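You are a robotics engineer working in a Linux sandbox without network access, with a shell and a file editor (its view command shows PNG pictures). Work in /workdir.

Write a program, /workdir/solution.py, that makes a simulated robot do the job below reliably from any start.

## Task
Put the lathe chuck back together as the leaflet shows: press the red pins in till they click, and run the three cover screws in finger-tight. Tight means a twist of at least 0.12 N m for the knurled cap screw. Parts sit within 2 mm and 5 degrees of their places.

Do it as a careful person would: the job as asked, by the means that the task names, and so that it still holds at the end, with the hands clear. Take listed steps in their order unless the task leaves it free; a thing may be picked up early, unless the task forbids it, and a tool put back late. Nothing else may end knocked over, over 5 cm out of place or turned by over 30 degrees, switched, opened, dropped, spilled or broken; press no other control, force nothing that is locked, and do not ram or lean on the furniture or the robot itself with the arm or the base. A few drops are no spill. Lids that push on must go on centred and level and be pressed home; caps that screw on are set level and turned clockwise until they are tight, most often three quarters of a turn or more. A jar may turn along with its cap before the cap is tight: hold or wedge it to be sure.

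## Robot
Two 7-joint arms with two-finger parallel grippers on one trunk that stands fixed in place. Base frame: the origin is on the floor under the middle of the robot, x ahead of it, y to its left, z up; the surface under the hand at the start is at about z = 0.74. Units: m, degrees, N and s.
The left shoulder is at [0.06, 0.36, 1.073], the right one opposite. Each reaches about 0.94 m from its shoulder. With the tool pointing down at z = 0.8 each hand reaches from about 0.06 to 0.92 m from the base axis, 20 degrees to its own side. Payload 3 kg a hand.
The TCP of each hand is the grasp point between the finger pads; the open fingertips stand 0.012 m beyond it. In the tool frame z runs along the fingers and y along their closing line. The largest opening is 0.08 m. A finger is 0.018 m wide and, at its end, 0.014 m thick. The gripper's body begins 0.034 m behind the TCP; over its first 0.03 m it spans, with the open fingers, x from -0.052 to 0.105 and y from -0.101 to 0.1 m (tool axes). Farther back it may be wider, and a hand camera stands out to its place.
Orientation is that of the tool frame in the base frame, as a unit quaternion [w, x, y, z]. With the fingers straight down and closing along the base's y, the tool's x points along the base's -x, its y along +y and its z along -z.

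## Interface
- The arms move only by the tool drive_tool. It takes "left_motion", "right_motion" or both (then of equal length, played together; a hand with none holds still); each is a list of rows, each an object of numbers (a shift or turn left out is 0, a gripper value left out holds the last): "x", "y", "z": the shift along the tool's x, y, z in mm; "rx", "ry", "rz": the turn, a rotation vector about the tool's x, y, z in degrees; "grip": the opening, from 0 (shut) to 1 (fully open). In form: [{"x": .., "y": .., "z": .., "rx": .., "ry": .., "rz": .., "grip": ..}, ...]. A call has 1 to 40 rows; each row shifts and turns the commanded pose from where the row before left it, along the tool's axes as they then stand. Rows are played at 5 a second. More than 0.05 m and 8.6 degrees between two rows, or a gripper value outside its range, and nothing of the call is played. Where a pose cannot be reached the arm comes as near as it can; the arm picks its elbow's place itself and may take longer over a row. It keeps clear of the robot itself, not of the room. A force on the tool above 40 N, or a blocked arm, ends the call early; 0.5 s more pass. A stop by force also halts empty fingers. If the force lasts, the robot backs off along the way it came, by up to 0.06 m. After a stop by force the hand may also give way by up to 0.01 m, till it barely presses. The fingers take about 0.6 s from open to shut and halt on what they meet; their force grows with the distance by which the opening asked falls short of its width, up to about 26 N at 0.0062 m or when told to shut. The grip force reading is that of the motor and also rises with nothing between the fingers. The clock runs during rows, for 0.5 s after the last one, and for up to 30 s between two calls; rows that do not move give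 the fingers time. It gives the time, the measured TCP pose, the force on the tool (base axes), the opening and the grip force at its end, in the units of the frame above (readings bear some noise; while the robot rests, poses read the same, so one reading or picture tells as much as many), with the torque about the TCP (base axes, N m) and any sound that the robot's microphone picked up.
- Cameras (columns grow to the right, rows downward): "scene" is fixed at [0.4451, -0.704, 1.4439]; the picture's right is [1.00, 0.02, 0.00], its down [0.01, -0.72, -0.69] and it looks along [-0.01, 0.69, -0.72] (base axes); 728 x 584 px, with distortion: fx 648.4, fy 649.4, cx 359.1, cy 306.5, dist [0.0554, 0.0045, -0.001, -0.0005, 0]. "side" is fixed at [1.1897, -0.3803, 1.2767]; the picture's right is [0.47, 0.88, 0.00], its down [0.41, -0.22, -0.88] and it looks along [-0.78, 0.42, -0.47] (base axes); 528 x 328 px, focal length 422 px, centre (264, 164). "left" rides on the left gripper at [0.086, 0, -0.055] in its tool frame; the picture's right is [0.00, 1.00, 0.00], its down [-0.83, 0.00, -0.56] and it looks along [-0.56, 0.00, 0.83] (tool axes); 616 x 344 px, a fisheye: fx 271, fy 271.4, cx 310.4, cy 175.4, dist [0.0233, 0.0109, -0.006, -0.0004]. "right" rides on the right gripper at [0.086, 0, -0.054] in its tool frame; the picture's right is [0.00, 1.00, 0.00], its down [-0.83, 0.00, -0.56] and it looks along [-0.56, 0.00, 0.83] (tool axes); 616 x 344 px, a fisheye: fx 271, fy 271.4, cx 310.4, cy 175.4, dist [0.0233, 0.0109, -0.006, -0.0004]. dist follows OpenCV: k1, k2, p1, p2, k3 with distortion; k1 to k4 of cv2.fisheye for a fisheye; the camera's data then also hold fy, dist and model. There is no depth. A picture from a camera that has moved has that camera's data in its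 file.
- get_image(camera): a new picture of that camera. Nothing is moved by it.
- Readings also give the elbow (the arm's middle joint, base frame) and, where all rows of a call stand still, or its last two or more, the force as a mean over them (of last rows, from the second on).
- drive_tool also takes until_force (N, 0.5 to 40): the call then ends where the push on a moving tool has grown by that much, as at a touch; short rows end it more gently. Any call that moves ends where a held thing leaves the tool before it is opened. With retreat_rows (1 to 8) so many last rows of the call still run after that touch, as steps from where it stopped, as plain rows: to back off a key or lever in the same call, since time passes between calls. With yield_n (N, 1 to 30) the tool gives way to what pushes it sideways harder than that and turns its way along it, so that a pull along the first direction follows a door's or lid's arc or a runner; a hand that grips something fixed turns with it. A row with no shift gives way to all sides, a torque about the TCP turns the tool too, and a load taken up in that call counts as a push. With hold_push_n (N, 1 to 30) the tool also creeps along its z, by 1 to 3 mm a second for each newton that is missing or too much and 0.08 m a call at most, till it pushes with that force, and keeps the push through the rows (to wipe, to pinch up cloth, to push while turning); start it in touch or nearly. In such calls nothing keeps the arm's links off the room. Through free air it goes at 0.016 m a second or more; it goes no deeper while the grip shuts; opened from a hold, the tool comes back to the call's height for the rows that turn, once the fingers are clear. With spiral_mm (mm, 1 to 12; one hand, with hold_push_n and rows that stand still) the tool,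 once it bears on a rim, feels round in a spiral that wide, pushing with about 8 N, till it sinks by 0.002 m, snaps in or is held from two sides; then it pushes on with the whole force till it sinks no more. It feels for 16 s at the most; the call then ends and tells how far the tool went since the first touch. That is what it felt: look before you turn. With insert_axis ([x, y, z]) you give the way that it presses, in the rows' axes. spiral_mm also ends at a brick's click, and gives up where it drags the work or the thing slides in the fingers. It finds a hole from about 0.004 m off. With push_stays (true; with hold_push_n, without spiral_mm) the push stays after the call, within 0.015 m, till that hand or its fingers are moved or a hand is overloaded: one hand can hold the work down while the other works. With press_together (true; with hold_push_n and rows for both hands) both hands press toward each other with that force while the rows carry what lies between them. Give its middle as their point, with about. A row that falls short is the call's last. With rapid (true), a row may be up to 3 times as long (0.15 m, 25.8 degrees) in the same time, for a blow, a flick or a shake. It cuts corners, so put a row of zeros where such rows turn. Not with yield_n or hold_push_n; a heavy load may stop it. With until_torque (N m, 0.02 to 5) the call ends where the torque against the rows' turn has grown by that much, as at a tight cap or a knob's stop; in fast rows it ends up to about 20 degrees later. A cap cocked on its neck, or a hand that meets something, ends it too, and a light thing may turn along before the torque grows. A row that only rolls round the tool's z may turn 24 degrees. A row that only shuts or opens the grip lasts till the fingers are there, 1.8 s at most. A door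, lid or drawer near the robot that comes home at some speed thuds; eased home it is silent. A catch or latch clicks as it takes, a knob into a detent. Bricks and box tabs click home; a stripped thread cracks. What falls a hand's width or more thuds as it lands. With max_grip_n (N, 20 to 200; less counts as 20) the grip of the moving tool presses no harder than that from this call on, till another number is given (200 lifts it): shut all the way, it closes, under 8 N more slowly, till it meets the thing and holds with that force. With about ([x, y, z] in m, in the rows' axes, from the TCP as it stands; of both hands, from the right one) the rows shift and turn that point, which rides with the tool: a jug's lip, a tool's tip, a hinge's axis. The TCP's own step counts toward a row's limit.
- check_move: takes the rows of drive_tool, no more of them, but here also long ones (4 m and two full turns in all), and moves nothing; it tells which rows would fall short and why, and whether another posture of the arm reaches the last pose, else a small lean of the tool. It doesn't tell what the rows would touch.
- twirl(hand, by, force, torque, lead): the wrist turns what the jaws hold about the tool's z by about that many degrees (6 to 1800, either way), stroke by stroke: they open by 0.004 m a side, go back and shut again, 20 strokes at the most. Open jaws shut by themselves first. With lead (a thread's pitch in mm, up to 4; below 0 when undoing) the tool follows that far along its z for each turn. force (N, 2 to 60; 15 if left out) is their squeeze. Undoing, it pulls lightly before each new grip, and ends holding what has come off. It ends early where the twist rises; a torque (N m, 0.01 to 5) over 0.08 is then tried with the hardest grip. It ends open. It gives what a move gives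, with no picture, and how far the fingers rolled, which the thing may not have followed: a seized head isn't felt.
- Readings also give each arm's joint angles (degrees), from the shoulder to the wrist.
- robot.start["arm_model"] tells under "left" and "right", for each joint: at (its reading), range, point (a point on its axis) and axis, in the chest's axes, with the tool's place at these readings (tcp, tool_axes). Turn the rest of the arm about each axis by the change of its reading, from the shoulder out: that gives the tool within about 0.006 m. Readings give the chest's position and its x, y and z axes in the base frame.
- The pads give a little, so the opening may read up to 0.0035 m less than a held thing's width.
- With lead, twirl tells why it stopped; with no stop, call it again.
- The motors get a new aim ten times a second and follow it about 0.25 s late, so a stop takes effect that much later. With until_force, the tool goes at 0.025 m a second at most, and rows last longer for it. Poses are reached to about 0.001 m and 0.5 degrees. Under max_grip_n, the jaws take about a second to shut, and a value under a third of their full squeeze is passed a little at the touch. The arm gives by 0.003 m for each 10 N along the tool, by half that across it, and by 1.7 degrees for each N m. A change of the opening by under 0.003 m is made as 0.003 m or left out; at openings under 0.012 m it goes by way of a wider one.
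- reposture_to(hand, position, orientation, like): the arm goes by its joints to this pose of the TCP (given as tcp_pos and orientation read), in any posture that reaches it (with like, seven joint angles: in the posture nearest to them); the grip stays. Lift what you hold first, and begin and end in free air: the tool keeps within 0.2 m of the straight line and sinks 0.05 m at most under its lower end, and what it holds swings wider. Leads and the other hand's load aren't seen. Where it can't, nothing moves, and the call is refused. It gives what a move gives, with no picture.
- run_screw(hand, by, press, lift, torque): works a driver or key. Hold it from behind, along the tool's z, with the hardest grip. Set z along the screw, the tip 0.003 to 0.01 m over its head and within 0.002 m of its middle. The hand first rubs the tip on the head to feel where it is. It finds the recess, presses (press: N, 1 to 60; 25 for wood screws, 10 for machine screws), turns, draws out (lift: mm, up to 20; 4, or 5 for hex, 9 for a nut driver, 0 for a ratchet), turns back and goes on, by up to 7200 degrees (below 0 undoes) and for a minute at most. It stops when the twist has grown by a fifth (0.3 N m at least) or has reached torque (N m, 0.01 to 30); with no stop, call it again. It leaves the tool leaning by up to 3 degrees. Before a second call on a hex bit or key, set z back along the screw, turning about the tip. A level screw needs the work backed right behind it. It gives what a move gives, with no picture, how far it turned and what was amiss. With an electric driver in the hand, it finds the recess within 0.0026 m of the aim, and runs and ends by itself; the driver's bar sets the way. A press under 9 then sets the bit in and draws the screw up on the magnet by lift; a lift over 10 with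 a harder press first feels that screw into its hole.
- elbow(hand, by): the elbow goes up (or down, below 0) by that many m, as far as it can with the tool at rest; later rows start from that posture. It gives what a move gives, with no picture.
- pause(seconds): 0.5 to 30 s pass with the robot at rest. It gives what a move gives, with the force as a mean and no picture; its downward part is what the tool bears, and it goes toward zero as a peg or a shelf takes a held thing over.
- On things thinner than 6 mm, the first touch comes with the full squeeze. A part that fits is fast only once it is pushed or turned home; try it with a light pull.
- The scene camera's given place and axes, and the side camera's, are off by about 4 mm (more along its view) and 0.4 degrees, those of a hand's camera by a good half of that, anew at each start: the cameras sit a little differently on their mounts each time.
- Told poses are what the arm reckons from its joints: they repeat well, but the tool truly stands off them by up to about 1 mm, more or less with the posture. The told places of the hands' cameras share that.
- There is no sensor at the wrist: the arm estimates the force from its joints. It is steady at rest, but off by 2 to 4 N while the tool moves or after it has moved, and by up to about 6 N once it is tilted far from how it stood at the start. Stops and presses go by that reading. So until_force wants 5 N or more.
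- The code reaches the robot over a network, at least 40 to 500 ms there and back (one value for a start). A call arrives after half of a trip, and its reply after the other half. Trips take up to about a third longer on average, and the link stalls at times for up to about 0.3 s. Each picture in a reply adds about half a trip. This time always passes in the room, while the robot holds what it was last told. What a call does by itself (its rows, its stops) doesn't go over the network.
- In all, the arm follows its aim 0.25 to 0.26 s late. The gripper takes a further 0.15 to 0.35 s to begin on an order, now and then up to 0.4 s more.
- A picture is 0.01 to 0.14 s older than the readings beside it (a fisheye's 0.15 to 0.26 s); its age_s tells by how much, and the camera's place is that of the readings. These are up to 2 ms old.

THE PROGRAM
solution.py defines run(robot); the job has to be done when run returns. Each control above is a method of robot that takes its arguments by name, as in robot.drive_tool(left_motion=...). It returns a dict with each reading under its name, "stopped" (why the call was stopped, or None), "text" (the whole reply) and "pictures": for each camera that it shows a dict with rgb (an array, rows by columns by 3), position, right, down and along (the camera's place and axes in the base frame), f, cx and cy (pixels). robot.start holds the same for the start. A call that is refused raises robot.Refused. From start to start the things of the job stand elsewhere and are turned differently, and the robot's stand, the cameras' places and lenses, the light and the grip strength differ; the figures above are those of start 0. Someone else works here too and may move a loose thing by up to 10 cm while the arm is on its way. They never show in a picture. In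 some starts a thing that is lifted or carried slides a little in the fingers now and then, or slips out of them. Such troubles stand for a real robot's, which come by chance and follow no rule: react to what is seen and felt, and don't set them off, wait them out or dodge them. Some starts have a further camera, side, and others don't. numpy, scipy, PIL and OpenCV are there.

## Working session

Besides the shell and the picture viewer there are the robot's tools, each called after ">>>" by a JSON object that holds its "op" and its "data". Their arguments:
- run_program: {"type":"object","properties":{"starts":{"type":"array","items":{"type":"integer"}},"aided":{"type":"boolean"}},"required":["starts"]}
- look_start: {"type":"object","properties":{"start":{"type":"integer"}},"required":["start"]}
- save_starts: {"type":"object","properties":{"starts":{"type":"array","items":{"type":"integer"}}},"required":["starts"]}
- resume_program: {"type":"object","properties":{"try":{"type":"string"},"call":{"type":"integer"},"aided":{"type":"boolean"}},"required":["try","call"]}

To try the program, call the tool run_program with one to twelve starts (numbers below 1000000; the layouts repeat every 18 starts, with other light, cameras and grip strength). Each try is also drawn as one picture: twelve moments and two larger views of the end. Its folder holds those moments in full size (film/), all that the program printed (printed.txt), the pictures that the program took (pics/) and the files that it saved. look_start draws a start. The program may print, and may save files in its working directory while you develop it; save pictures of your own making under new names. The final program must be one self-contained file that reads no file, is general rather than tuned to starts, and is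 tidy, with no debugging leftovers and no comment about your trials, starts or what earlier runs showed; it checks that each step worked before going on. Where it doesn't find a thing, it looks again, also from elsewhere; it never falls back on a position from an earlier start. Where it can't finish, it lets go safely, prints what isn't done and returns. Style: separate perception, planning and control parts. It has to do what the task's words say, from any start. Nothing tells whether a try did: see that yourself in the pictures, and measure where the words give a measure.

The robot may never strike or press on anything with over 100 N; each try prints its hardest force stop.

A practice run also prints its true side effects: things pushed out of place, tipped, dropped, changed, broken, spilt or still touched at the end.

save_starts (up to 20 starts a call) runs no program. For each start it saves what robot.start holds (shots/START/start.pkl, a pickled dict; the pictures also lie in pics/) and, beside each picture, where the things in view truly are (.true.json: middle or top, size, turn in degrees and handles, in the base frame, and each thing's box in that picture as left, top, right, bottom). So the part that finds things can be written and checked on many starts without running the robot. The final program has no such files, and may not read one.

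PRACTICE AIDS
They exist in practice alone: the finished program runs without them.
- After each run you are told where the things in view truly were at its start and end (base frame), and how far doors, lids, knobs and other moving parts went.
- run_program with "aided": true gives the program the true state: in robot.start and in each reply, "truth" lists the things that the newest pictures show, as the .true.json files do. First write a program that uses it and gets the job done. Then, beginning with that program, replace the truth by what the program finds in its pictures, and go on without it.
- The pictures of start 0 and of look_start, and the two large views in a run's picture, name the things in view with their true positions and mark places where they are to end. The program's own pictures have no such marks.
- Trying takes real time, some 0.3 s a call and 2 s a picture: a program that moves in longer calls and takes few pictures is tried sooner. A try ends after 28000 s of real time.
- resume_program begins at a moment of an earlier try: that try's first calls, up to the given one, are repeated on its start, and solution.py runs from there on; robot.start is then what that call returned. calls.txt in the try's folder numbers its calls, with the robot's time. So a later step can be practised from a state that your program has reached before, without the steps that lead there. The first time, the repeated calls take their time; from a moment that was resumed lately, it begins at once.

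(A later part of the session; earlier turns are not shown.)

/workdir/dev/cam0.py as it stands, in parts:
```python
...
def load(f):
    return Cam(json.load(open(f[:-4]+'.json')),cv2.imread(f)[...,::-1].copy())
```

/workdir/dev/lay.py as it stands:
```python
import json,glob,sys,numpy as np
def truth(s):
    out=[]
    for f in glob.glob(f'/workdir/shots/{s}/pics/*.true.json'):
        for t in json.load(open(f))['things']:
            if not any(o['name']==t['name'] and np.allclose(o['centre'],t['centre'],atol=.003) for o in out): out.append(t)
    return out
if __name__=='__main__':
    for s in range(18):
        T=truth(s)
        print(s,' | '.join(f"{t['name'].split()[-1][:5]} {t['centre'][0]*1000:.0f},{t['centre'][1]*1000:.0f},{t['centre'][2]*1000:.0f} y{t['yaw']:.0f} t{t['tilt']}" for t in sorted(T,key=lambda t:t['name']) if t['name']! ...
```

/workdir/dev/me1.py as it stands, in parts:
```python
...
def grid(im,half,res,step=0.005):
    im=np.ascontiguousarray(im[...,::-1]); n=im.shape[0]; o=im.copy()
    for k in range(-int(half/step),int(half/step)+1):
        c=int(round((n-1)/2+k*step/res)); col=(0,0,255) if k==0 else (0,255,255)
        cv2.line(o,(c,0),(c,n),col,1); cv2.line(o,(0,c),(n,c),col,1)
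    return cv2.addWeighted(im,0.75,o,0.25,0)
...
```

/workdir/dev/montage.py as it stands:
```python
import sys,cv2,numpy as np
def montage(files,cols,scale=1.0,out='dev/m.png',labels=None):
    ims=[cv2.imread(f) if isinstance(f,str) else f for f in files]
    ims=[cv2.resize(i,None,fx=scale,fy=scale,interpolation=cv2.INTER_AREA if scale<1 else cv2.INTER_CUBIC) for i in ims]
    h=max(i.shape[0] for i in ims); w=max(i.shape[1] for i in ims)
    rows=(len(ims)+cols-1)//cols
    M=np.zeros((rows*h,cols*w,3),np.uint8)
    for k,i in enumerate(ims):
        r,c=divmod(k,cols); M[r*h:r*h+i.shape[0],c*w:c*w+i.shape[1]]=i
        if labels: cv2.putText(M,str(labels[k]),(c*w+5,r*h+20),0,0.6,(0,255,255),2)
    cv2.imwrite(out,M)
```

View /workdir/dev/m1.png

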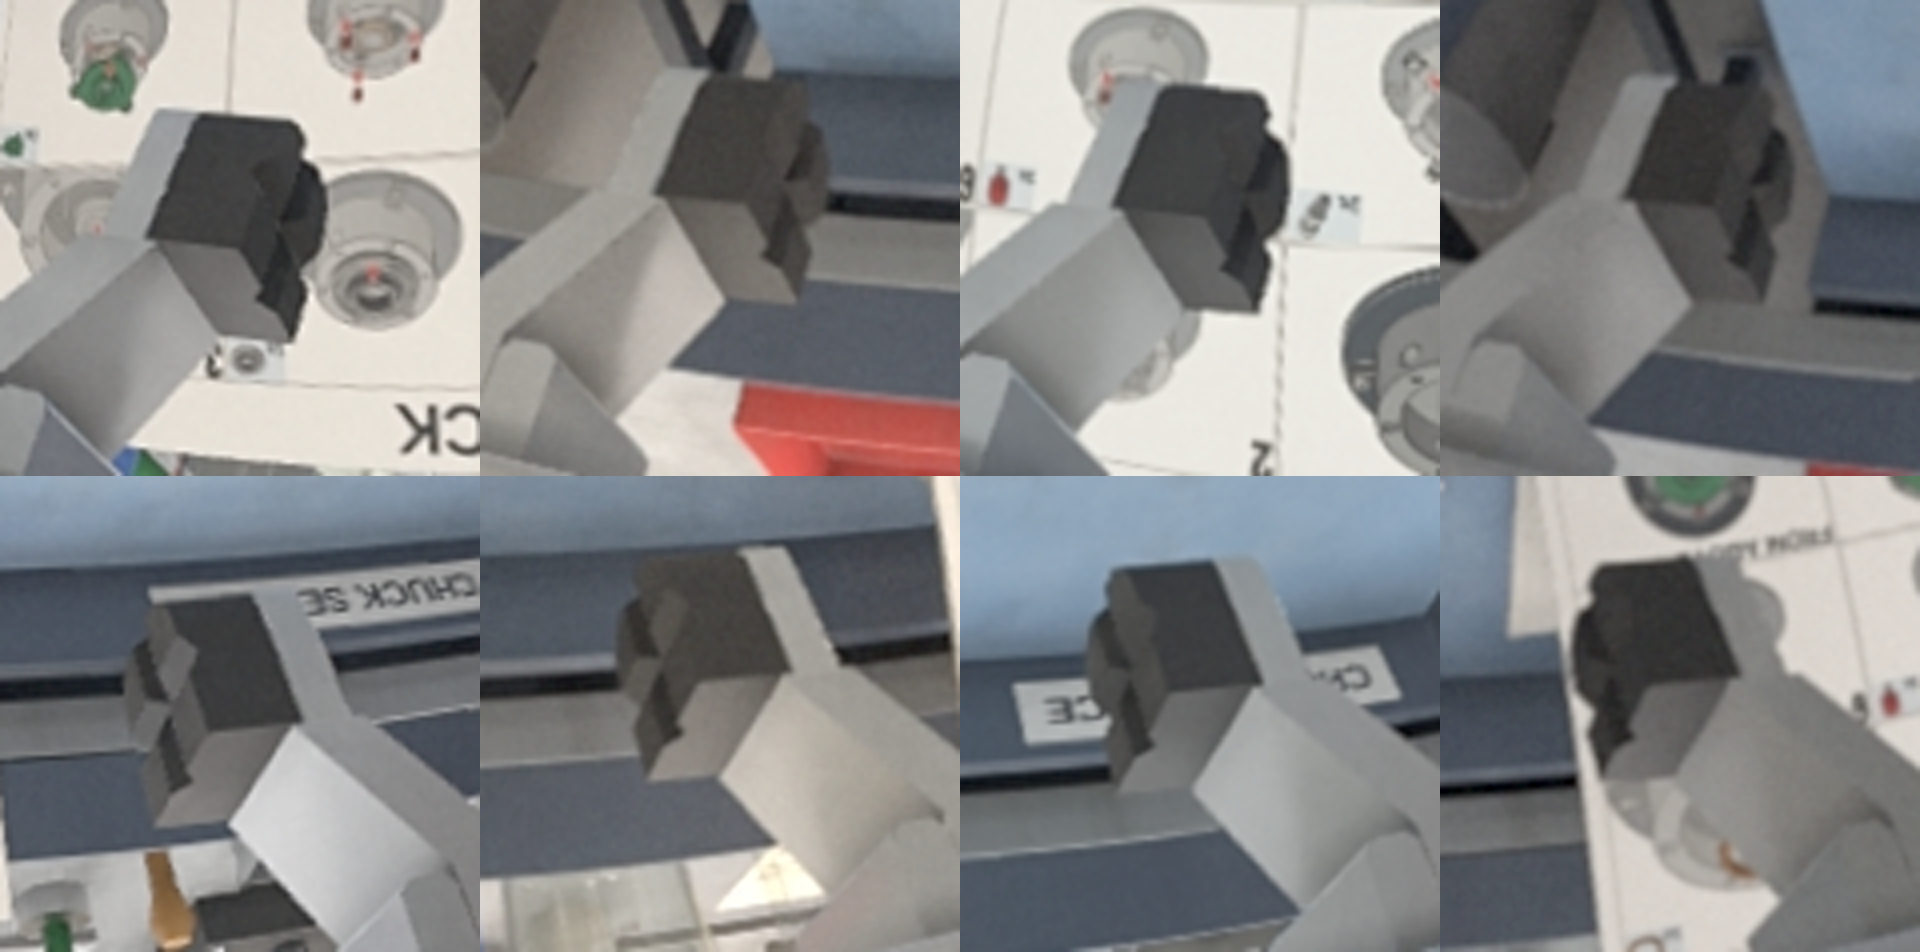

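```bash
mkdir -p /workdir/src && cd /workdir && cat > src/a_geometry.py <<'E'
"""Reassembles the lathe chuck: scroll gear, thrust ring, three pinions, three pins, cover, three screws.

Lengths are in mm and angles in degrees; poses are 4x4 matrices, and most helpers also take stacks of them.
The parts of this file: geometry, the known shapes, perception, planning, control, and the job itself.
"""
import copy
from collections import namedtuple

import cv2
import numpy as np
from scipy.spatial.transform import Rotation

# ======================================================================================================
# Geometry
# ======================================================================================================

X, Y, Z = np.eye(3)


def unit(v):
    return v / (np.linalg.norm(v, axis=-1, keepdims=True) + 1e-12)


def vector(x=0.0, y=0.0, z=0.0):
    return np.stack(np.broadcast_arrays(x, y, z), -1).astype(float)


def heading(degrees):
    return vector(np.cos(np.radians(degrees)), np.sin(np.radians(degrees)))


def wrap(degrees, period=360.0):
    return (degrees + period / 2) % period - period / 2


def ramp(value, low, high):
    return np.clip((value - low) / (high - low), 0, 1)


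def combinations(*axes):
    """Every combination of the values given, as one flat array for each argument."""
    return [grid.ravel() for grid in np.meshgrid(*axes, indexing="ij")]


def frame(axes=np.eye(3), origin=np.zeros(3)):
    axes, origin = np.asarray(axes, float), np.asarray(origin, float)
    pose = np.zeros(np.broadcast_shapes(axes.shape[:-2], origin.shape[:-1]) + (4, 4))
    pose[..., :3, :3], pose[..., :3, 3], pose[..., 3, 3] = axes, origin, 1
    return pose


def shift(x=0.0, y=0.0, z=0.0):
    return frame(origin=vector(x, y, z))


def turn(axis, degrees):
    angle = np.radians(np.asarray(degrees, float))[..., None, None]
    cross = np.cross(np.eye(3), np.asarray(axis, float)[..., None, :])
    return frame(np.eye(3) + np.sin(angle) * cross + (1 - np.cos(angle)) * cross @ cross)


def motion(six):
    """The pose of a shift and a rotation vector."""
    return frame(turn(unit(six[..., 3:]), np.linalg.norm(six[..., 3:], axis=-1))[..., :3, :3], six[..., :3])


def difference(start, end):
    """The motion from start to end, in the axes of start."""
    step = inverse(start) @ end
    return np.r_[step[:3, 3], Rotation.from_matrix(step[:3, :3]).as_rotvec(degrees=True)]


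def inverse(pose):
    axes = np.swapaxes(pose[..., :3, :3], -1, -2)
    return frame(axes, -(axes @ pose[..., :3, 3:])[..., 0])


def apply(pose, points):
    """Carries points by a pose; a stack of poses gives a stack of point sets."""
    moved = np.atleast_2d(points) @ np.swapaxes(pose[..., :3, :3], -1, -2) + pose[..., None, :3, 3]
    return moved[..., 0, :] if np.ndim(points) == 1 else moved


def place(pose):
    return pose[..., :3, 3]


def axis_of(pose, index=2):
    return pose[..., :3, index]


def yaw_of(pose, index=0):
    return np.degrees(np.arctan2(pose[..., 1, index], pose[..., 0, index]))


def angle_between(a, b):
    return np.degrees(np.arccos(np.clip((unit(a) * unit(b)).sum(-1), -1, 1)))


def level_distance(a, b):
    return np.linalg.norm((np.asarray(a) - b)[..., :2], axis=-1)


def upright(origin, yaw=0.0):
    return frame(origin=origin) @ turn(Z, yaw)


def lying(origin, yaw, rise=0.0):
    """A pose whose z points along yaw and rises by that angle, with x on top."""
    return upright(origin, yaw) @ turn(Y, -np.asarray(rise)) @ frame(np.stack([Z, -Y, X], 1))


def downward(origin, yaw, pitch=0.0):
    """A tool pose: fingers down, the camera's side towards yaw, the tips swung to that side by pitch."""
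    return upright(origin, yaw) @ turn(Y, -np.asarray(pitch)) @ turn(X, 180)


def raised(pose, height):
    return shift(z=height) @ pose


E
cat > src/b_shapes.py <<'E'
# ======================================================================================================
# Known shapes
# ======================================================================================================

# A tint is the way a surface stands out from its surroundings, in (log red/green, log blue/green, log light).
ANY, RED, GREEN, ORANGE, BEIGE, DARK, STEEL = range(7)
TINTS = np.array([[0, 0, 0], [2, 0, 0], [-2.5, -2.5, 0], [2.5, -2.5, 0], [0, -7, 0], [0, 0, -2.5], [5, -5, 0]])

# Points along edges. An edge with a drop tops a wall, whose foot is the outline where the wall faces the eye.
Edges = namedtuple("Edges", "point tangent outward drop inside outside")


def joined(pieces):
    return Edges(*map(np.concatenate, zip(*pieces)))


def chosen(edges, keep):
    return Edges(*(field[keep] for field in edges))


def edges_at(point, tangent, outward, inside=ANY, outside=ANY, drop=0.0):
    ones = np.ones(len(point), int)
    return Edges(point, tangent * ones[:, None], outward * ones[:, None], drop * ones, inside * ones, outside * ones)


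def line_edges(start, end, outward, count, inside, drop=0.0):
    start, end = np.asarray(start, float), np.asarray(end, float)
    along = (np.arange(count)[:, None] + 0.5) / count
    return edges_at(start + along * (end - start), unit(end - start), outward, inside, drop=drop)


def circle_edges(centre, radius, inside=ANY, drop=0.0, hole=False, count=None):
    count = count or int(np.clip(2.5 * radius, 16, 72))
    radial = heading(360 * (np.arange(count) + 0.5) / count)
    return edges_at(centre + radius * radial, np.cross(Z, radial), -radial if hole else radial, inside, drop=drop)


class Shape:
    """A solid of revolution about z, given by the corners (z, radius, tint of the face that follows),
    with further edges of its own. `blank` tells where on it no edge is to be looked for."""

    def __init__(self, name, profile=(), extra=(), blank=None):
        self.name, self.extra, self.blank = name, list(extra), blank
        corners = np.array(profile, float).reshape(-1, 3)
        self.z, self.r, self.tint = corners[:, 0], corners[:, 1], corners[:-1, 2].astype(int)
        self.rims = [circle_edges(z * Z, r) for z, r in zip(self.z, self.r) if r > 0]

    def first_hit(self, eye, targets):
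        """How far along the way from the eye to each target the solid is met (1 at the target), and its tint."""
        rise = np.where(np.diff(self.z) == 0, 1e-3, np.diff(self.z))
        slope, way = np.diff(self.r) / rise, (targets - eye)[:, None, :]
        r_eye, r_way = self.r[:-1] + slope * (eye[2] - self.z[:-1]), slope * way[..., 2]
        a = way[..., 0] ** 2 + way[..., 1] ** 2 - r_way ** 2
        b = way[..., 0] * eye[0] + way[..., 1] * eye[1] - r_eye * r_way
        square = b ** 2 - a * (eye[0] ** 2 + eye[1] ** 2 - r_eye ** 2)
        t = (-b + np.array([-1, 1])[:, None, None] * np.sqrt(np.abs(square))) / (a + 1e-12)
        share = (eye[2] + t * way[..., 2] - self.z[:-1]) / rise
        t = np.where((square > 0) & (share >= 0) & (share <= 1) & (t > 0), t, np.inf).min(0)
        return t.min(1), np.where(np.isfinite(t.min(1)), self.tint[t.argmin(1)], ANY)

    def flanks(self, eye):
        """The lines along which the eye grazes the round faces."""
        out, bearing = np.hypot(eye[0], eye[1]) + 1e-9, np.degrees(np.arctan2(eye[1], eye[0]))
        for z0, z1, r0, r1 in zip(self.z, self.z[1:], self.r, self.r[1:]):
            cosine = (r0 + (r1 - r0) * (eye[2] - z0) / (z1 - z0)) / out if abs(z1 - z0) > 3 else 1
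            for side in (-1, 1) if abs(cosine) < 1 else ():
                radial = heading(bearing + side * np.degrees(np.arccos(cosine)))
                yield line_edges(z0 * Z + r0 * radial, z1 * Z + r1 * radial, radial, 6, ANY)

    def outline(self, eye):
        """The edges that an eye at this place in the shape's frame sees, with the tints on both sides."""
        pieces = [e._replace(point=e.point - Z * (e.drop * (((eye - e.point) * e.outward).sum(1) > 0))[:, None])
                  for e in self.extra]
        if not self.rims:
            return joined(pieces)
        own = joined(self.rims + list(self.flanks(eye)))
        if self.blank:
            own = chosen(own, ~self.blank(own.point))
        across = unit(np.cross(own.point - eye, own.tangent))
        own = own._replace(outward=across, inside=self.first_hit(eye, own.point - 0.4 * across)[1],
                           outside=self.first_hit(eye, own.point + 0.4 * across)[1])
        edges = joined([own] + pieces)
        hidden_by = (1 - self.first_hit(eye, edges.point)[0]) * np.linalg.norm(edges.point - eye, axis=1)
        return chosen(edges, hidden_by < 0.6)


class Rod(Shape):
    """A pin, screw or pinion: z runs from its thick end, the head, to the end that goes in first."""

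    def __init__(self, name, profile, head):
        super().__init__(name, profile)
        self.back, self.tip, self.radius, self.head = self.z.min(), self.z.max(), self.r.max(), head
        self.middle = (self.back + self.tip) / 2


class Disc(Shape):
    """The gear, ring or cover, with z up from its underside. It is held by its hub, with the TCP at grip_height,
    and its underside comes to rest at seat, measured up from the chuck's rim."""

    def __init__(self, name, profile, hub, grip_height, seat, **more):
        super().__init__(name, profile, **more)
        self.hub, self.grip_height, self.seat = hub, grip_height, seat
        self.radius = max(np.linalg.norm(edges.point[:, :2], axis=1).max() for edges in self.rims + self.extra)


TABLE = 740.0
RIM_HEIGHT, PLATE_HEIGHT = 69.5, 10.0
RIM_RADIUS, CAVITY_RADIUS, PLATE_RADIUS, HOLE_CIRCLE = 69.0, 50.3, 95.0, 60.0
PIN_ANGLES, SCREW_ANGLES = (0, 120, 240), (60, 180, 300)
BORE_DEPTH, PINION_HOME = 15.5, 72.0
BLOCK_SIZE, BLOCK_STEPS, CRADLE_SPACING = (157.0, 210.0), (10.0, 18.0), 65.0
LEAFLET_SIZE = (193.0, 420.0, 265.0)


def under_ear(points):
    bearing = wrap(np.degrees(np.arctan2(points[:, 1], points[:, 0])), 120)
    return (np.abs(bearing) < 16) & (np.hypot(points[:, 0], points[:, 1]) > 45)


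def ear_edges():
    for angle in PIN_ANGLES:
        out, side = heading(angle), heading(angle + 90)
        yield circle_edges(HOLE_CIRCLE * out + 6 * Z, 5.5, GREEN, drop=4, hole=True, count=20)
        for sign in (-1, 1):
            yield line_edges(53 * out + sign * 11 * side + 6 * Z, 63 * out + sign * 9 * side + 6 * Z, sign * side,
                             5, GREEN, drop=4)
        yield line_edges(70 * out - 2 * side + 6 * Z, 70 * out + 2 * side + 6 * Z, out, 2, GREEN, drop=4)


def block_edges():
    (x, y), (low, high) = np.array(BLOCK_SIZE) / 2, BLOCK_STEPS
    yield line_edges((-x, -y, low), (-x, y, low), -X, 24, BEIGE, low)
    yield line_edges((x, -y, high), (x, y, high), X, 24, BEIGE, high)
    for sign in (-1, 1):
        yield line_edges((-x, sign * y, low), (0, sign * y, low), sign * Y, 10, BEIGE, low)
        yield line_edges((0, sign * y, high), (x, sign * y, high), sign * Y, 10, BEIGE, high)
    for across in (-CRADLE_SPACING, 0, CRADLE_SPACING):
        yield circle_edges(vector(18, across, high), 3.5, DARK, count=8)
        yield circle_edges(vector(58, across, high), 5, DARK, count=8)


PIN = Rod("red pin", [(-11, 0, RED), (-11, 6.25, RED), (0, 6.25, RED), (0, 3, STEEL), (10, 3, STEEL),
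                      (10, 0, ANY)], head=(-11, 0))
SCREW = Rod("screw", [(-10, 0, DARK), (-10, 8, DARK), (0, 8, DARK), (0, 4.75, DARK), (13, 4.75, DARK),
                      (13, 0, ANY)], head=(-10, 0))
PINION = Rod("pinion", [(0, 0, STEEL), (0, 9, STEEL), (9, 9, STEEL), (9, 5.5, STEEL), (18, 5.5, STEEL),
                        (18, 9, STEEL), (27, 9, DARK), (46, 6.25, DARK), (46, 0, ANY)], head=(0, 27))
GEAR = Disc("scroll gear", [(0, 19.75, DARK), (0, 49.5, DARK), (6, 49.5, DARK), (12, 26, DARK), (24, 26, DARK),
                            (24, 19.75, DARK), (0, 19.75, ANY)], hub=52, grip_height=27, seat=-36.0)
RING = Disc("thrust ring", [(0, 20, ORANGE), (0, 26, ORANGE), (8, 26, ORANGE), (8, 20, ORANGE), (0, 20, ANY)],
            hub=52, grip_height=13.5, seat=-11.7)
COVER = Disc("cover", [(2, 15, GREEN), (2, 52, GREEN), (6, 52, GREEN), (6, 27, GREEN), (20, 27, GREEN),
                       (20, 15, GREEN), (2, 15, ANY)], hub=54, grip_height=22.5, seat=-2.0,
             extra=ear_edges(), blank=under_ear)
CHUCK = Shape("chuck", [(-RIM_HEIGHT, PLATE_RADIUS, DARK), (PLATE_HEIGHT - RIM_HEIGHT, PLATE_RADIUS, DARK),
                        (PLATE_HEIGHT - RIM_HEIGHT, RIM_RADIUS, STEEL), (0, RIM_RADIUS, STEEL),
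                        (0, CAVITY_RADIUS, STEEL), (-36, CAVITY_RADIUS, ANY)],
              extra=[circle_edges(HOLE_CIRCLE * heading(angle), radius, DARK)
                     for angles, radius in ((PIN_ANGLES, 3.75), (SCREW_ANGLES, 5.25)) for angle in angles])
BLOCK = Shape("block", extra=block_edges())

# The hand camera in the tool's frame, as drawn; each one sits a little off it.
CAMERA_MOUNT = frame(np.stack([Y, unit(vector(-0.827, 0, -0.562)), unit(vector(-0.562, 0, 0.827))], 1),
                     vector(86, 0, -54.5))
FINGERTIP, PAD_BACK, PAD_HALF, PAD_THICKNESS, FINGER_THICKNESS, FULL_OPENING = 12.0, -6.0, 9.0, 10.0, 14.5, 80.0


def finger_boxes(opening):
    """The fingers as boxes (low corner, high corner) in the tool's frame."""
    steps = np.array([[(-PAD_HALF, 0, PAD_BACK), (PAD_HALF, FINGER_THICKNESS, FINGERTIP)],
                      [(-10, 9, -15), (10, 21, PAD_BACK)], [(-11, 12, -34), (11, 28, -15)]]) + opening / 2 * Y
    return np.concatenate([steps, np.sort(steps * [1, -1, 1], axis=1)])


def pad_shape(opening):
    """The edges of the dark finger pads, in the frame of the camera as drawn."""
    pieces = []
    for sign in (-1, 1):
        inner, outer = sign * (opening / 2 + 3), sign * (opening / 2 + PAD_THICKNESS)
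        pieces += [line_edges((PAD_HALF, outer, PAD_BACK + 2), (PAD_HALF, outer, FINGERTIP - 2), sign * Y, 10, DARK),
                   line_edges((2 - PAD_HALF, outer, PAD_BACK), (PAD_HALF - 2, outer, PAD_BACK), sign * Y, 10, DARK),
                   line_edges((PAD_HALF, inner, FINGERTIP), (PAD_HALF, outer - sign, FINGERTIP), Z, 8, DARK)]
    edges, to_camera = joined(pieces), inverse(CAMERA_MOUNT)
    return Shape("pads", extra=[edges._replace(point=apply(to_camera, edges.point),
                                               tangent=edges.tangent @ to_camera[:3, :3].T,
                                               outward=edges.outward @ to_camera[:3, :3].T)])


E
cat > src/c_fit.py <<'E'
# ======================================================================================================
# Perception: pictures, and fitting a known shape to their edges
# ======================================================================================================

def tone_of(rgb):
    logs = np.log(rgb + 6)
    return np.stack([logs[..., 0] - logs[..., 1], logs[..., 2] - logs[..., 1], logs.mean(-1)], -1)


def blocked_by_boxes(boxes, eye, targets):
    """Whether the way from the eye to each target leads through one of the boxes."""
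    crossings = (boxes - eye) / ((targets - eye)[:, None, None, :] + 1e-9)
    enter, leave = crossings.min(2).max(-1), crossings.max(2).min(-1)
    return ((enter < leave) & (enter < 0.99) & (leave > 0)).any(1)


class View:
    """A picture from a hand's fisheye camera, with the poses of camera and tool when it was taken."""

    def __init__(self, picture, mount, opening):
        u, _, v = np.linalg.svd(np.array([picture["right"], picture["down"], picture["along"]], float).T)
        self.tool = frame(u @ v, 1000 * np.array(picture["position"])) @ inverse(CAMERA_MOUNT)
        self.mount, self.opening = mount, opening
        self.focal = np.array([picture["f"], picture.get("fy", picture["f"])])
        self.centre, self.distortion = np.array([picture["cx"], picture["cy"]]), picture.get("dist", [0] * 4)
        self.rgb = cv2.GaussianBlur(np.asarray(picture["rgb"], np.float32), (0, 0), 0.6)
        self.size = np.array(self.rgb.shape[1::-1])

    @property
    def pose(self):
        return self.tool @ self.mount

    def from_tool(self):
        """The same picture, with the tool's frame in place of the base frame."""
        view = copy.copy(self)
        view.tool = frame()
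        return view

    def project(self, points):
        local = apply(inverse(self.pose), points)
        off_axis = np.hypot(local[..., 0], local[..., 1]) + 1e-9
        angle = np.minimum(np.arctan2(off_axis, local[..., 2]), 1.4)
        bent = angle * np.polyval(np.r_[self.distortion[3::-1], 1], angle ** 2)
        return self.centre + self.focal * local[..., :2] * (bent / off_axis)[..., None]

    def in_picture(self, pixels):
        inside = (pixels > 3).all(-1) & (pixels < self.size - [4, 22]).all(-1)
        return inside & (np.linalg.norm((pixels - self.centre) / self.focal, axis=-1) < 1.08)

    def sees(self, points):
        behind_finger = blocked_by_boxes(finger_boxes(self.opening), place(self.mount),
                                         apply(inverse(self.tool), points))
        return self.in_picture(self.project(points)) & ~behind_finger

    def sample(self, pixels, image=None):
        pixels = np.asarray(pixels, np.float32)
        return cv2.remap(self.rgb if image is None else image, pixels[..., 0], pixels[..., 1], cv2.INTER_LINEAR,
                         borderMode=cv2.BORDER_REPLICATE)


Matches = namedtuple("Matches", "view point pixel normal weight strength")
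Fit = namedtuple("Fit", "pose score")


def match_edges(shape, pose, view, reach):
    """For each visible edge point, the likeliest edge in the picture within about `reach` pixels across it."""
    edges = shape.outline(apply(inverse(pose), place(view.pose)))
    edges = chosen(edges, view.sees(apply(pose, edges.point)))
    if len(edges.point) < 3:
        return None
    pixel, ahead, outside = (view.project(apply(pose, edges.point + 0.2 * step))
                             for step in (0, edges.tangent, edges.outward))
    normal = unit(ahead - pixel) @ [[0, 1], [-1, 0]]
    normal *= np.sign(((outside - pixel) * normal).sum(1))[:, None]
    half = int(5 * reach) + 5
    offsets = np.arange(-half, half + 1) / 2
    colour = view.sample(pixel[:, None] + offsets[:, None] * normal[:, None])
    contrast = (np.linalg.norm(colour[:, 6:-2] - colour[:, 2:-6], axis=-1)
                / (np.linalg.norm(colour[:, 8:] + colour[:, :-8], axis=-1) / 2 + 60))
    tone = tone_of(colour)
    step, offsets = tone[:, :-8] - tone[:, 8:], offsets[4:-4]
    agreement = []
    for tint, sign in ((edges.inside, 1), (edges.outside, -1)):
        along = sign * (step * TINTS[tint][:, None]).sum(-1)
        agreement.append(np.clip(np.where((tint == STEEL)[:, None], np.abs(along), along), 0, 1))
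    crease = (edges.inside == edges.outside)[:, None]
    strength = contrast / (contrast + 0.15) * np.where(crease, 0.45, 0.15 + 0.85 * np.maximum(*agreement))
    before, here, after = contrast[:, :-2], contrast[:, 1:-1], contrast[:, 2:]
    merit = strength[:, 1:-1] * (here >= before) * (here >= after) * np.exp(-0.5 * (offsets[1:-1] / reach) ** 2)
    best = np.arange(len(pixel)), merit.argmax(1)
    between = 0.25 * (before - after)[best] / ((before + after - 2 * here)[best] - 1e-9)
    found = pixel + (offsets[1:-1][best[1]] + np.clip(between, -0.25, 0.25))[:, None] * normal
    return Matches(view, edges.point, found, normal, merit[best] ** 2, merit[best] / np.where(crease[:, 0], 0.6, 1))


def fit_shape(shape, views, guess, spread, reaches=(5, 3, 1.5, 1.2), pivot=0.0):
    """Moves the shape from its guessed pose onto the edges in the views. `spread` says how far it may be off along
    and about its own axes, turning about the point `pivot` on z. The score (0 to 1) tells how well it fits."""
    def posed(values):
        return guess @ shift(z=pivot) @ motion(values * spread) @ shift(z=-pivot)

    spread, state, score = np.asarray(spread, float), np.zeros(6), 0.0
    for reach in reaches:
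        matches = [m for m in (match_edges(shape, posed(state), view, reach) for view in views) if m]
        if not matches:
            return Fit(guess, 0.0)
        weight = np.concatenate([m.weight for m in matches])
        score = float(np.concatenate([m.strength for m in matches]).mean())
        for _ in range(3):
            poses = posed(state + 1e-3 * np.vstack([np.zeros(6), np.eye(6)]))
            error = np.hstack([((m.view.project(apply(poses, m.point)) - m.pixel) * m.normal).sum(-1)
                               for m in matches])
            slope = (error[1:] - error[0]) / 1e-3
            trust = 1.5 * weight / (1 + (error[0] / (0.5 * reach)) ** 2)
            state -= np.linalg.solve(slope * trust @ slope.T + np.eye(6), slope * trust @ error[0] + state)
    return Fit(posed(state), score)


def best_fit(shape, views, guesses, spread, reach=5, pivot=0.0):
    """Tries many guesses roughly, and refines the three best."""
    rough = [fit_shape(shape, views, guess, spread, (reach, reach / 2, 1.5), pivot) for guess in guesses]
    fits = [fit_shape(shape, views, fit.pose, spread, (2.5, 1.5, 1.2, 1.2), pivot)
            for fit in sorted(rough, key=lambda fit: -fit.score)[:3]]
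    return max(fits, key=lambda fit: fit.score)


def calibrate_mount(views):
    """The camera's true pose on the hand, from where the finger pads appear in pictures with the jaws open."""
    views = [view.from_tool() for view in views]
    along, across = combinations((-2.5, 0, 2.5), (-2.5, 0, 2.5))
    fit = best_fit(pad_shape(FULL_OPENING), views, CAMERA_MOUNT @ shift(along, across), (2, 2, 2, 0.15, 0.15, 0.15))
    return Fit(CAMERA_MOUNT @ inverse(fit.pose) @ CAMERA_MOUNT, fit.score)


E
cat > dev/core.py <<'E'
"""Loads src/*.py into one namespace for offline tests."""
import glob,json,sys,time
sys.path.insert(0,'/workdir/dev')
for _f in sorted(glob.glob('/workdir/src/*.py')): exec(compile(open(_f).read(),_f,'exec'))
from montage import montage
from lay import truth
np.set_printoptions(precision=2,suppress=True,linewidth=200)
def pic(f):
    d=json.load(open(f[:-4]+'.json')); d['rgb']=cv2.imread(f)[...,::-1].copy(); return d
def view(f,mount=None,opening=80.):
    v=View(pic(f),CAMERA_MOUNT if mount is None else mount,opening); v.file=f; return v
COL={0:(255,255,255),1:(0,255,255),2:(255,0,255),3:(255,255,0),4:(0,0,255),5:(0,255,0),6:(0,128,255)}
def overlay(v,items,size=360,margin=12,gamma=.75,box=None):
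    """items: (shape,pose) list; crops around the first"""
    pts=[];cols=[]
    for k,(sh,po) in enumerate(items):
        e=sh.outline(apply(inverse(po),place(v.pose))); P=apply(po,e.point); ok=v.sees(P); px=v.project(P)[ok]
        if k==0 and box is None:
            if not len(px): px=np.array([v.centre])
            c=(px.min(0)+px.max(0))/2; h=(px.max(0)-px.min(0)).max()/2+margin; box=(c,h)
        pts+=list(px); cols+=[(200,200,200) if a==b else COL[max(a,b) if min(a,b)==0 else a] for a,b in zip(e.inside[ok],e.outside[ok])]
    c,h=box; s=size/(2*h); M=np.array([[s,0,size/2-s*c[0]],[0,s,size/2-s*c[1]]])
    im=cv2.imread(v.file) if hasattr(v,'file') else v.rgb[...,::-1]
    im=cv2.warpAffine((255*(im/255.)**gamma).astype(np.uint8),M,(size,size),flags=cv2.INTER_CUBIC)
    for p,k in zip(pts,cols): cv2.circle(im,tuple(int(x) for x in np.round((M@np.r_[p,1])*16)),20,k,-1,cv2.LINE_AA,4)
    return im
E
cat > dev/t1.py <<'E'
from core import *
out=[];res=[]
for s in list(range(19))+[27,34,180009,900016]:
    for h in ('left','right'):
        v=view(f'shots/{s}/pics/000_{h}.png'); t=time.time(); m=calibrate_mount([v]); d=difference(CAMERA_MOUNT,m.pose); res.append(np.r_[d,m.score])
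        v.mount=m.pose
        if len(out)<5:
            for c in (190,430): out.append(overlay(v.from_tool(),[(pad_shape(80),CAMERA_MOUNT)],box=(np.array([c,280]),45)))
res=np.array(res); print(res[:12]); print(res.mean(0),res.std(0),res.min(0),res.max(0),time.time()-t)
montage(out,6,0.9,'dev/m1.png')
E
PYTHONPATH=dev python dev/t1.py
```

```text
Traceback (most recent call last):
  File "/workdir/dev/t1.py", line 1, in <module>
    from core import *
  File "/workdir/dev/core.py", line 4, in <module>
    for _f in sorted(glob.glob('/workdir/src/*.py')): exec(compile(open(_f).read(),_f,'exec'))
                                                      ~~~~^^^^^^^^^^^^^^^^^^^^^^^^^^^^^^^^^^^^
  File "/workdir/src/a_geometry.py", line 9, in <module>
    import cv2
ModuleNotFoundError: No module named 'cv2'
```

View /workdir/dev/m1.png

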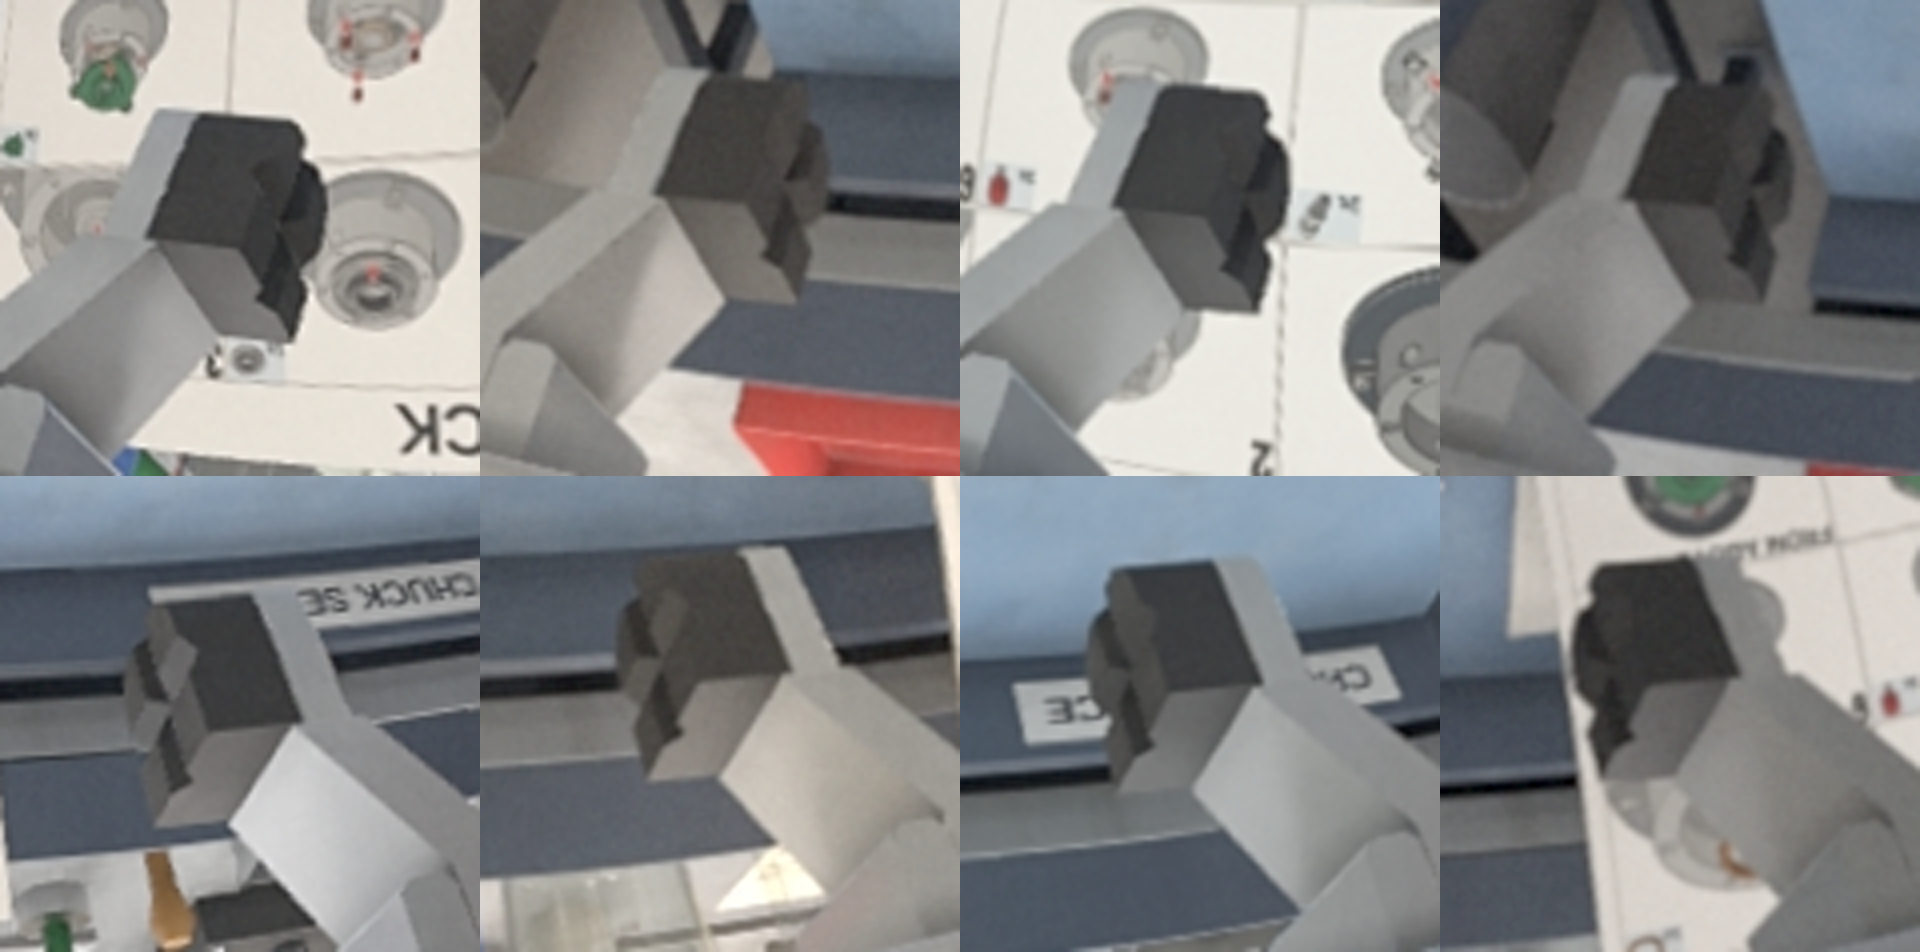

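```bash
cd /workdir && python - <<'E'
import re
s=open('src/c_fit.py').read()
s=s.replace('''    views = [view.from_tool() for view in views]
    along, across''','''    views = [view.from_tool() for view in views]
    for view in views:
        view.opening = None
    along, across''')
s=s.replace('''        behind_finger = blocked_by_boxes(finger_boxes(self.opening), place(self.mount),
                                         apply(inverse(self.tool), points))
        return self.in_picture(self.project(points)) & ~behind_finger
''','''        seen = self.in_picture(self.project(points))
        if self.opening is None:
            return seen
        return seen & ~blocked_by_boxes(finger_boxes(self.opening), place(self.mount),
                                        apply(inverse(self.tool), points))
''')
open('src/c_fit.py','w').write(s)
E
sed -i 's/v.mount=m.pose$/v.mount=m.pose; v.opening=None/' dev/t1.py
cat >> dev/t1.py <<'E'
import pickle
D=[]
for s in list(range(19))+[27,34,180009,900016]:
    st=pickle.load(open(f'shots/{s}/start.pkl','rb'))
    for h in ('left','right'):
        q=st[h+'_orientation']; T=frame(Rotation.from_quat([*q[1:],q[0]]).as_matrix(),1000*np.array(st[h+'_tcp_pos']))
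        D.append(difference(T,View(st['pictures'][h],CAMERA_MOUNT,80).tool))
D=np.array(D); print(q,st[h+'_tcp_pos'],st.keys()); print(D[::2].mean(0),D[1::2].mean(0),D.std(0))
E
python dev/t1.py
```

```text
[[ 2.06 -2.17 -1.22  0.02  0.02  0.03  0.54]
 [-1.95 -0.27 -1.79  0.   -0.03 -0.08  0.54]
 [ 0.87 -2.47  0.01  0.01  0.01 -0.01  0.51]
 [ 0.58 -2.01 -3.94 -0.02 -0.05 -0.19  0.48]
 [ 2.14 -1.69 -6.05 -0.   -0.02 -0.03  0.47]
 [-2.78  1.84  0.45  0.01 -0.04 -0.06  0.49]
 [ 0.82  1.75 -2.14  0.    0.05  0.09  0.51]
 [ 0.13  1.46 -4.09 -0.   -0.04 -0.03  0.53]
 [ 0.5   3.19 -0.92 -0.01 -0.03 -0.    0.5 ]
 [ 3.83  3.6  -3.   -0.01  0.03  0.02  0.5 ]
 [ 0.59  1.53 -0.97  0.01 -0.    0.05  0.53]
 [ 0.58  0.28 -0.85  0.02  0.05  0.07  0.54]]
[ 0.45  0.39 -1.54  0.01 -0.   -0.01  0.51] [1.53 1.78 2.12 0.01 0.03 0.08 0.04] [-3.32 -3.33 -6.05 -0.02 -0.07 -0.19  0.41] [3.83 3.6  4.39 0.02 0.06 0.19 0.66] 0.0528111457824707
[0.0, -0.001, 1.0, 0.0] [0.4441, -0.2854, 1.0619] dict_keys(['stopped', 'text', 'time', 'left_tcp_pos', 'left_orientation', 'left_force', 'left_ft_torque', 'left_width', 'left_grip_force', 'left_joint angles', 'left_elbow', 'right_tcp_pos', 'right_orientation', 'right_force', 'right_ft_torque', 'right_width', 'right_grip_force', 'right_joint angles', 'right_elbow', 'chest position', 'chest axes', 'pictures', 'arm_model'])
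[-0.39 -0.05  0.67 -0.01 -0.03  0.02] [-0.45  0.07  0.6  -0.02 -0.01  0.01] [0.66 0.78 0.21 0.06 0.05 0.08]
```

View /workdir/dev/m1.png

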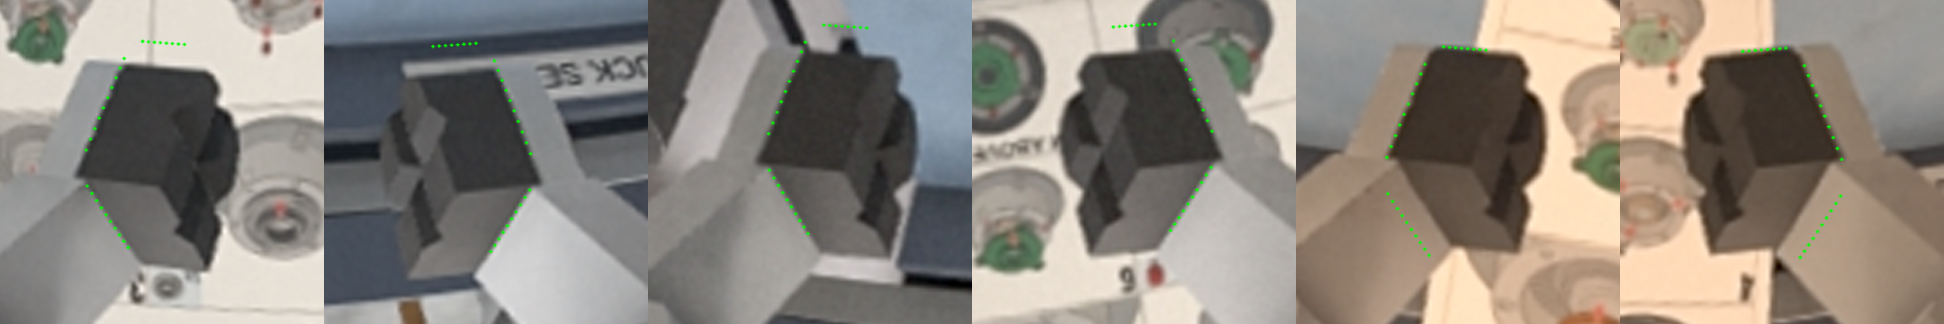

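```bash
cd /workdir && python - <<'E'
s=open('src/c_fit.py').read()
s=s.replace('''    def __init__(self, picture, mount, opening):
        u, _, v = np.linalg.svd(np.array([picture["right"], picture["down"], picture["along"]], float).T)
        self.tool = frame(u @ v, 1000 * np.array(picture["position"])) @ inverse(CAMERA_MOUNT)
        self.mount, self.opening = mount, opening
''','''    def __init__(self, picture, tool, mount, opening):
        self.tool, self.mount, self.opening = tool, mount, opening
''')
s=s.replace('''def blocked_by_boxes(''','''def told_camera_pose(picture):
    u, _, v = np.linalg.svd(np.array([picture["right"], picture["down"], picture["along"]], float).T)
    return frame(u @ v, 1000 * np.array(picture["position"]))


def blocked_by_boxes(''')
i=s.index('def calibrate_mount')
s=s[:i]+'''def calibrate_mount(views):
    """The camera's true pose on the hand, from where the finger pads appear in pictures with the jaws open."""
    views, told = [view.from_tool() for view in views], views[0].mount
    for view in views:
        view.opening = None
    along, across = combinations((-2.5, 0, 2.5), (-2.5, 0, 2.5))
    fit = best_fit(pad_shape(FULL_OPENING, told), views, told @ shift(along, across), (2, 2, 2, 0.15, 0.15, 0.15))
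    return Fit(told @ inverse(fit.pose) @ told, fit.score)


'''
open('src/c_fit.py','w').write(s)
s=open('src/b_shapes.py').read()
i=s.index('def pad_shape')
s=s[:i]+'''def pad_shape(opening, mount):
    """The edges of the dark finger pads, in the frame of a camera with this mount."""
    front, back, tip, thickness = PAD_LOOK
    pieces = []
    for sign in (-1, 1):
        inner, outer = sign * (opening / 2 + 3), sign * (opening / 2 + thickness)
        pieces += [line_edges((front, outer, back + 1), (front, outer, tip - 1), sign * Y, 10, DARK),
                   line_edges((2 - PAD_HALF, outer, back), (front - 2, outer, back), sign * Y, 10, DARK),
                   line_edges((front, inner, tip), (front, outer - sign, tip), Z, 8, DARK)]
    edges, to_camera = joined(pieces), inverse(mount)
    return Shape("pads", extra=[edges._replace(point=apply(to_camera, edges.point),
                                               tangent=edges.tangent @ to_camera[:3, :3].T,
                                               outward=edges.outward @ to_camera[:3, :3].T)])


'''
s=s.replace('''

def finger_boxes''','''PAD_LOOK = (9.0, -6.0, 9.0, 10.0)


def finger_boxes''',1)
open('src/b_shapes.py','w').write(s)
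s=open('dev/core.py').read()
s=s.replace('''def view(f,mount=None,opening=80.):
    v=View(pic(f),CAMERA_MOUNT if mount is None else mount,opening); v.file=f; return v
''','''import pickle,functools
@functools.cache
def start_of(s): return pickle.load(open(f'/workdir/shots/{s}/start.pkl','rb'))
@functools.cache
def told_mount(s,h):
    st=start_of(s); q=st[h+'_orientation']; T=frame(Rotation.from_quat([*q[1:],q[0]]).as_matrix(),1000*np.array(st[h+'_tcp_pos']))
    return inverse(T)@told_camera_pose(st['pictures'][h])
@functools.cache
def true_mount(s,h): return calibrate_mount([view(f'/workdir/shots/{s}/pics/000_{h}.png',cal=False)]).pose
def view(f,opening=80.,cal=True):
    import re
    s=int(re.search(r'(?:shots/|_start)(\\d+)/',f).group(1)); h='left' if 'left' in f.split('/')[-1] else 'right'; p=pic(f)
    v=View(p,told_camera_pose(p)@inverse(told_mount(s,h)),true_mount(s,h) if cal else told_mount(s,h),opening); v.file=f; return v
''')
open('dev/core.py','w').write(s)
E
cat > dev/t1.py <<'E'
import core
from core import *
V=[view(f'shots/{s}/pics/000_{h}.png',cal=False) for s in list(range(19))+[27,34,180009,900016] for h in ('left','right')]
def ev(p,show=False):
    core.PAD_LOOK=p; res=[];out=[]
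    for v in V:
        m=calibrate_mount([v]); res.append(np.r_[place(m.pose)-place(v.mount),place(m.pose)-place(CAMERA_MOUNT),m.score])
        if show and len(out)<6:
            w=v.from_tool(); w.mount=m.pose; w.opening=None
            for c in (190,430): out.append(overlay(w,[(pad_shape(80,frame()),frame())],box=(np.array([c,280]),45)))
    res=np.array(res); print(p,res.mean(0),res.std(0))
    if show: montage(out,6,0.9,'dev/m1.png')
for tip in (8,8.5,9,9.5,10): ev((9,-6,tip,10))
ev((9,-6,9,10),True)
E
python dev/t1.py
```

```text
(9, -6, 8, 10) [ 0.67  0.42 -2.99  0.26  0.44 -2.33  0.73] [1.99 1.74 1.9  1.99 1.56 1.9  0.05]
(9, -6, 8.5, 10) [ 0.85  0.41 -2.79  0.44  0.43 -2.13  0.71] [1.99 1.73 1.89 1.99 1.55 1.9  0.06]
(9, -6, 9, 10) [ 1.02  0.47 -2.65  0.61  0.49 -1.99  0.67] [1.97 1.64 1.92 2.   1.48 1.93 0.05]
(9, -6, 9.5, 10) [ 0.88  0.48 -2.26  0.47  0.5  -1.61  0.56] [1.94 1.65 1.73 1.98 1.48 1.74 0.04]
(9, -6, 10, 10) [ 0.92  0.52 -2.12  0.51  0.54 -1.47  0.52] [1.95 1.65 1.63 2.   1.47 1.63 0.04]
(9, -6, 9, 10) [ 1.02  0.47 -2.65  0.61  0.49 -1.99  0.67] [1.97 1.64 1.92 2.   1.48 1.93 0.05]
```

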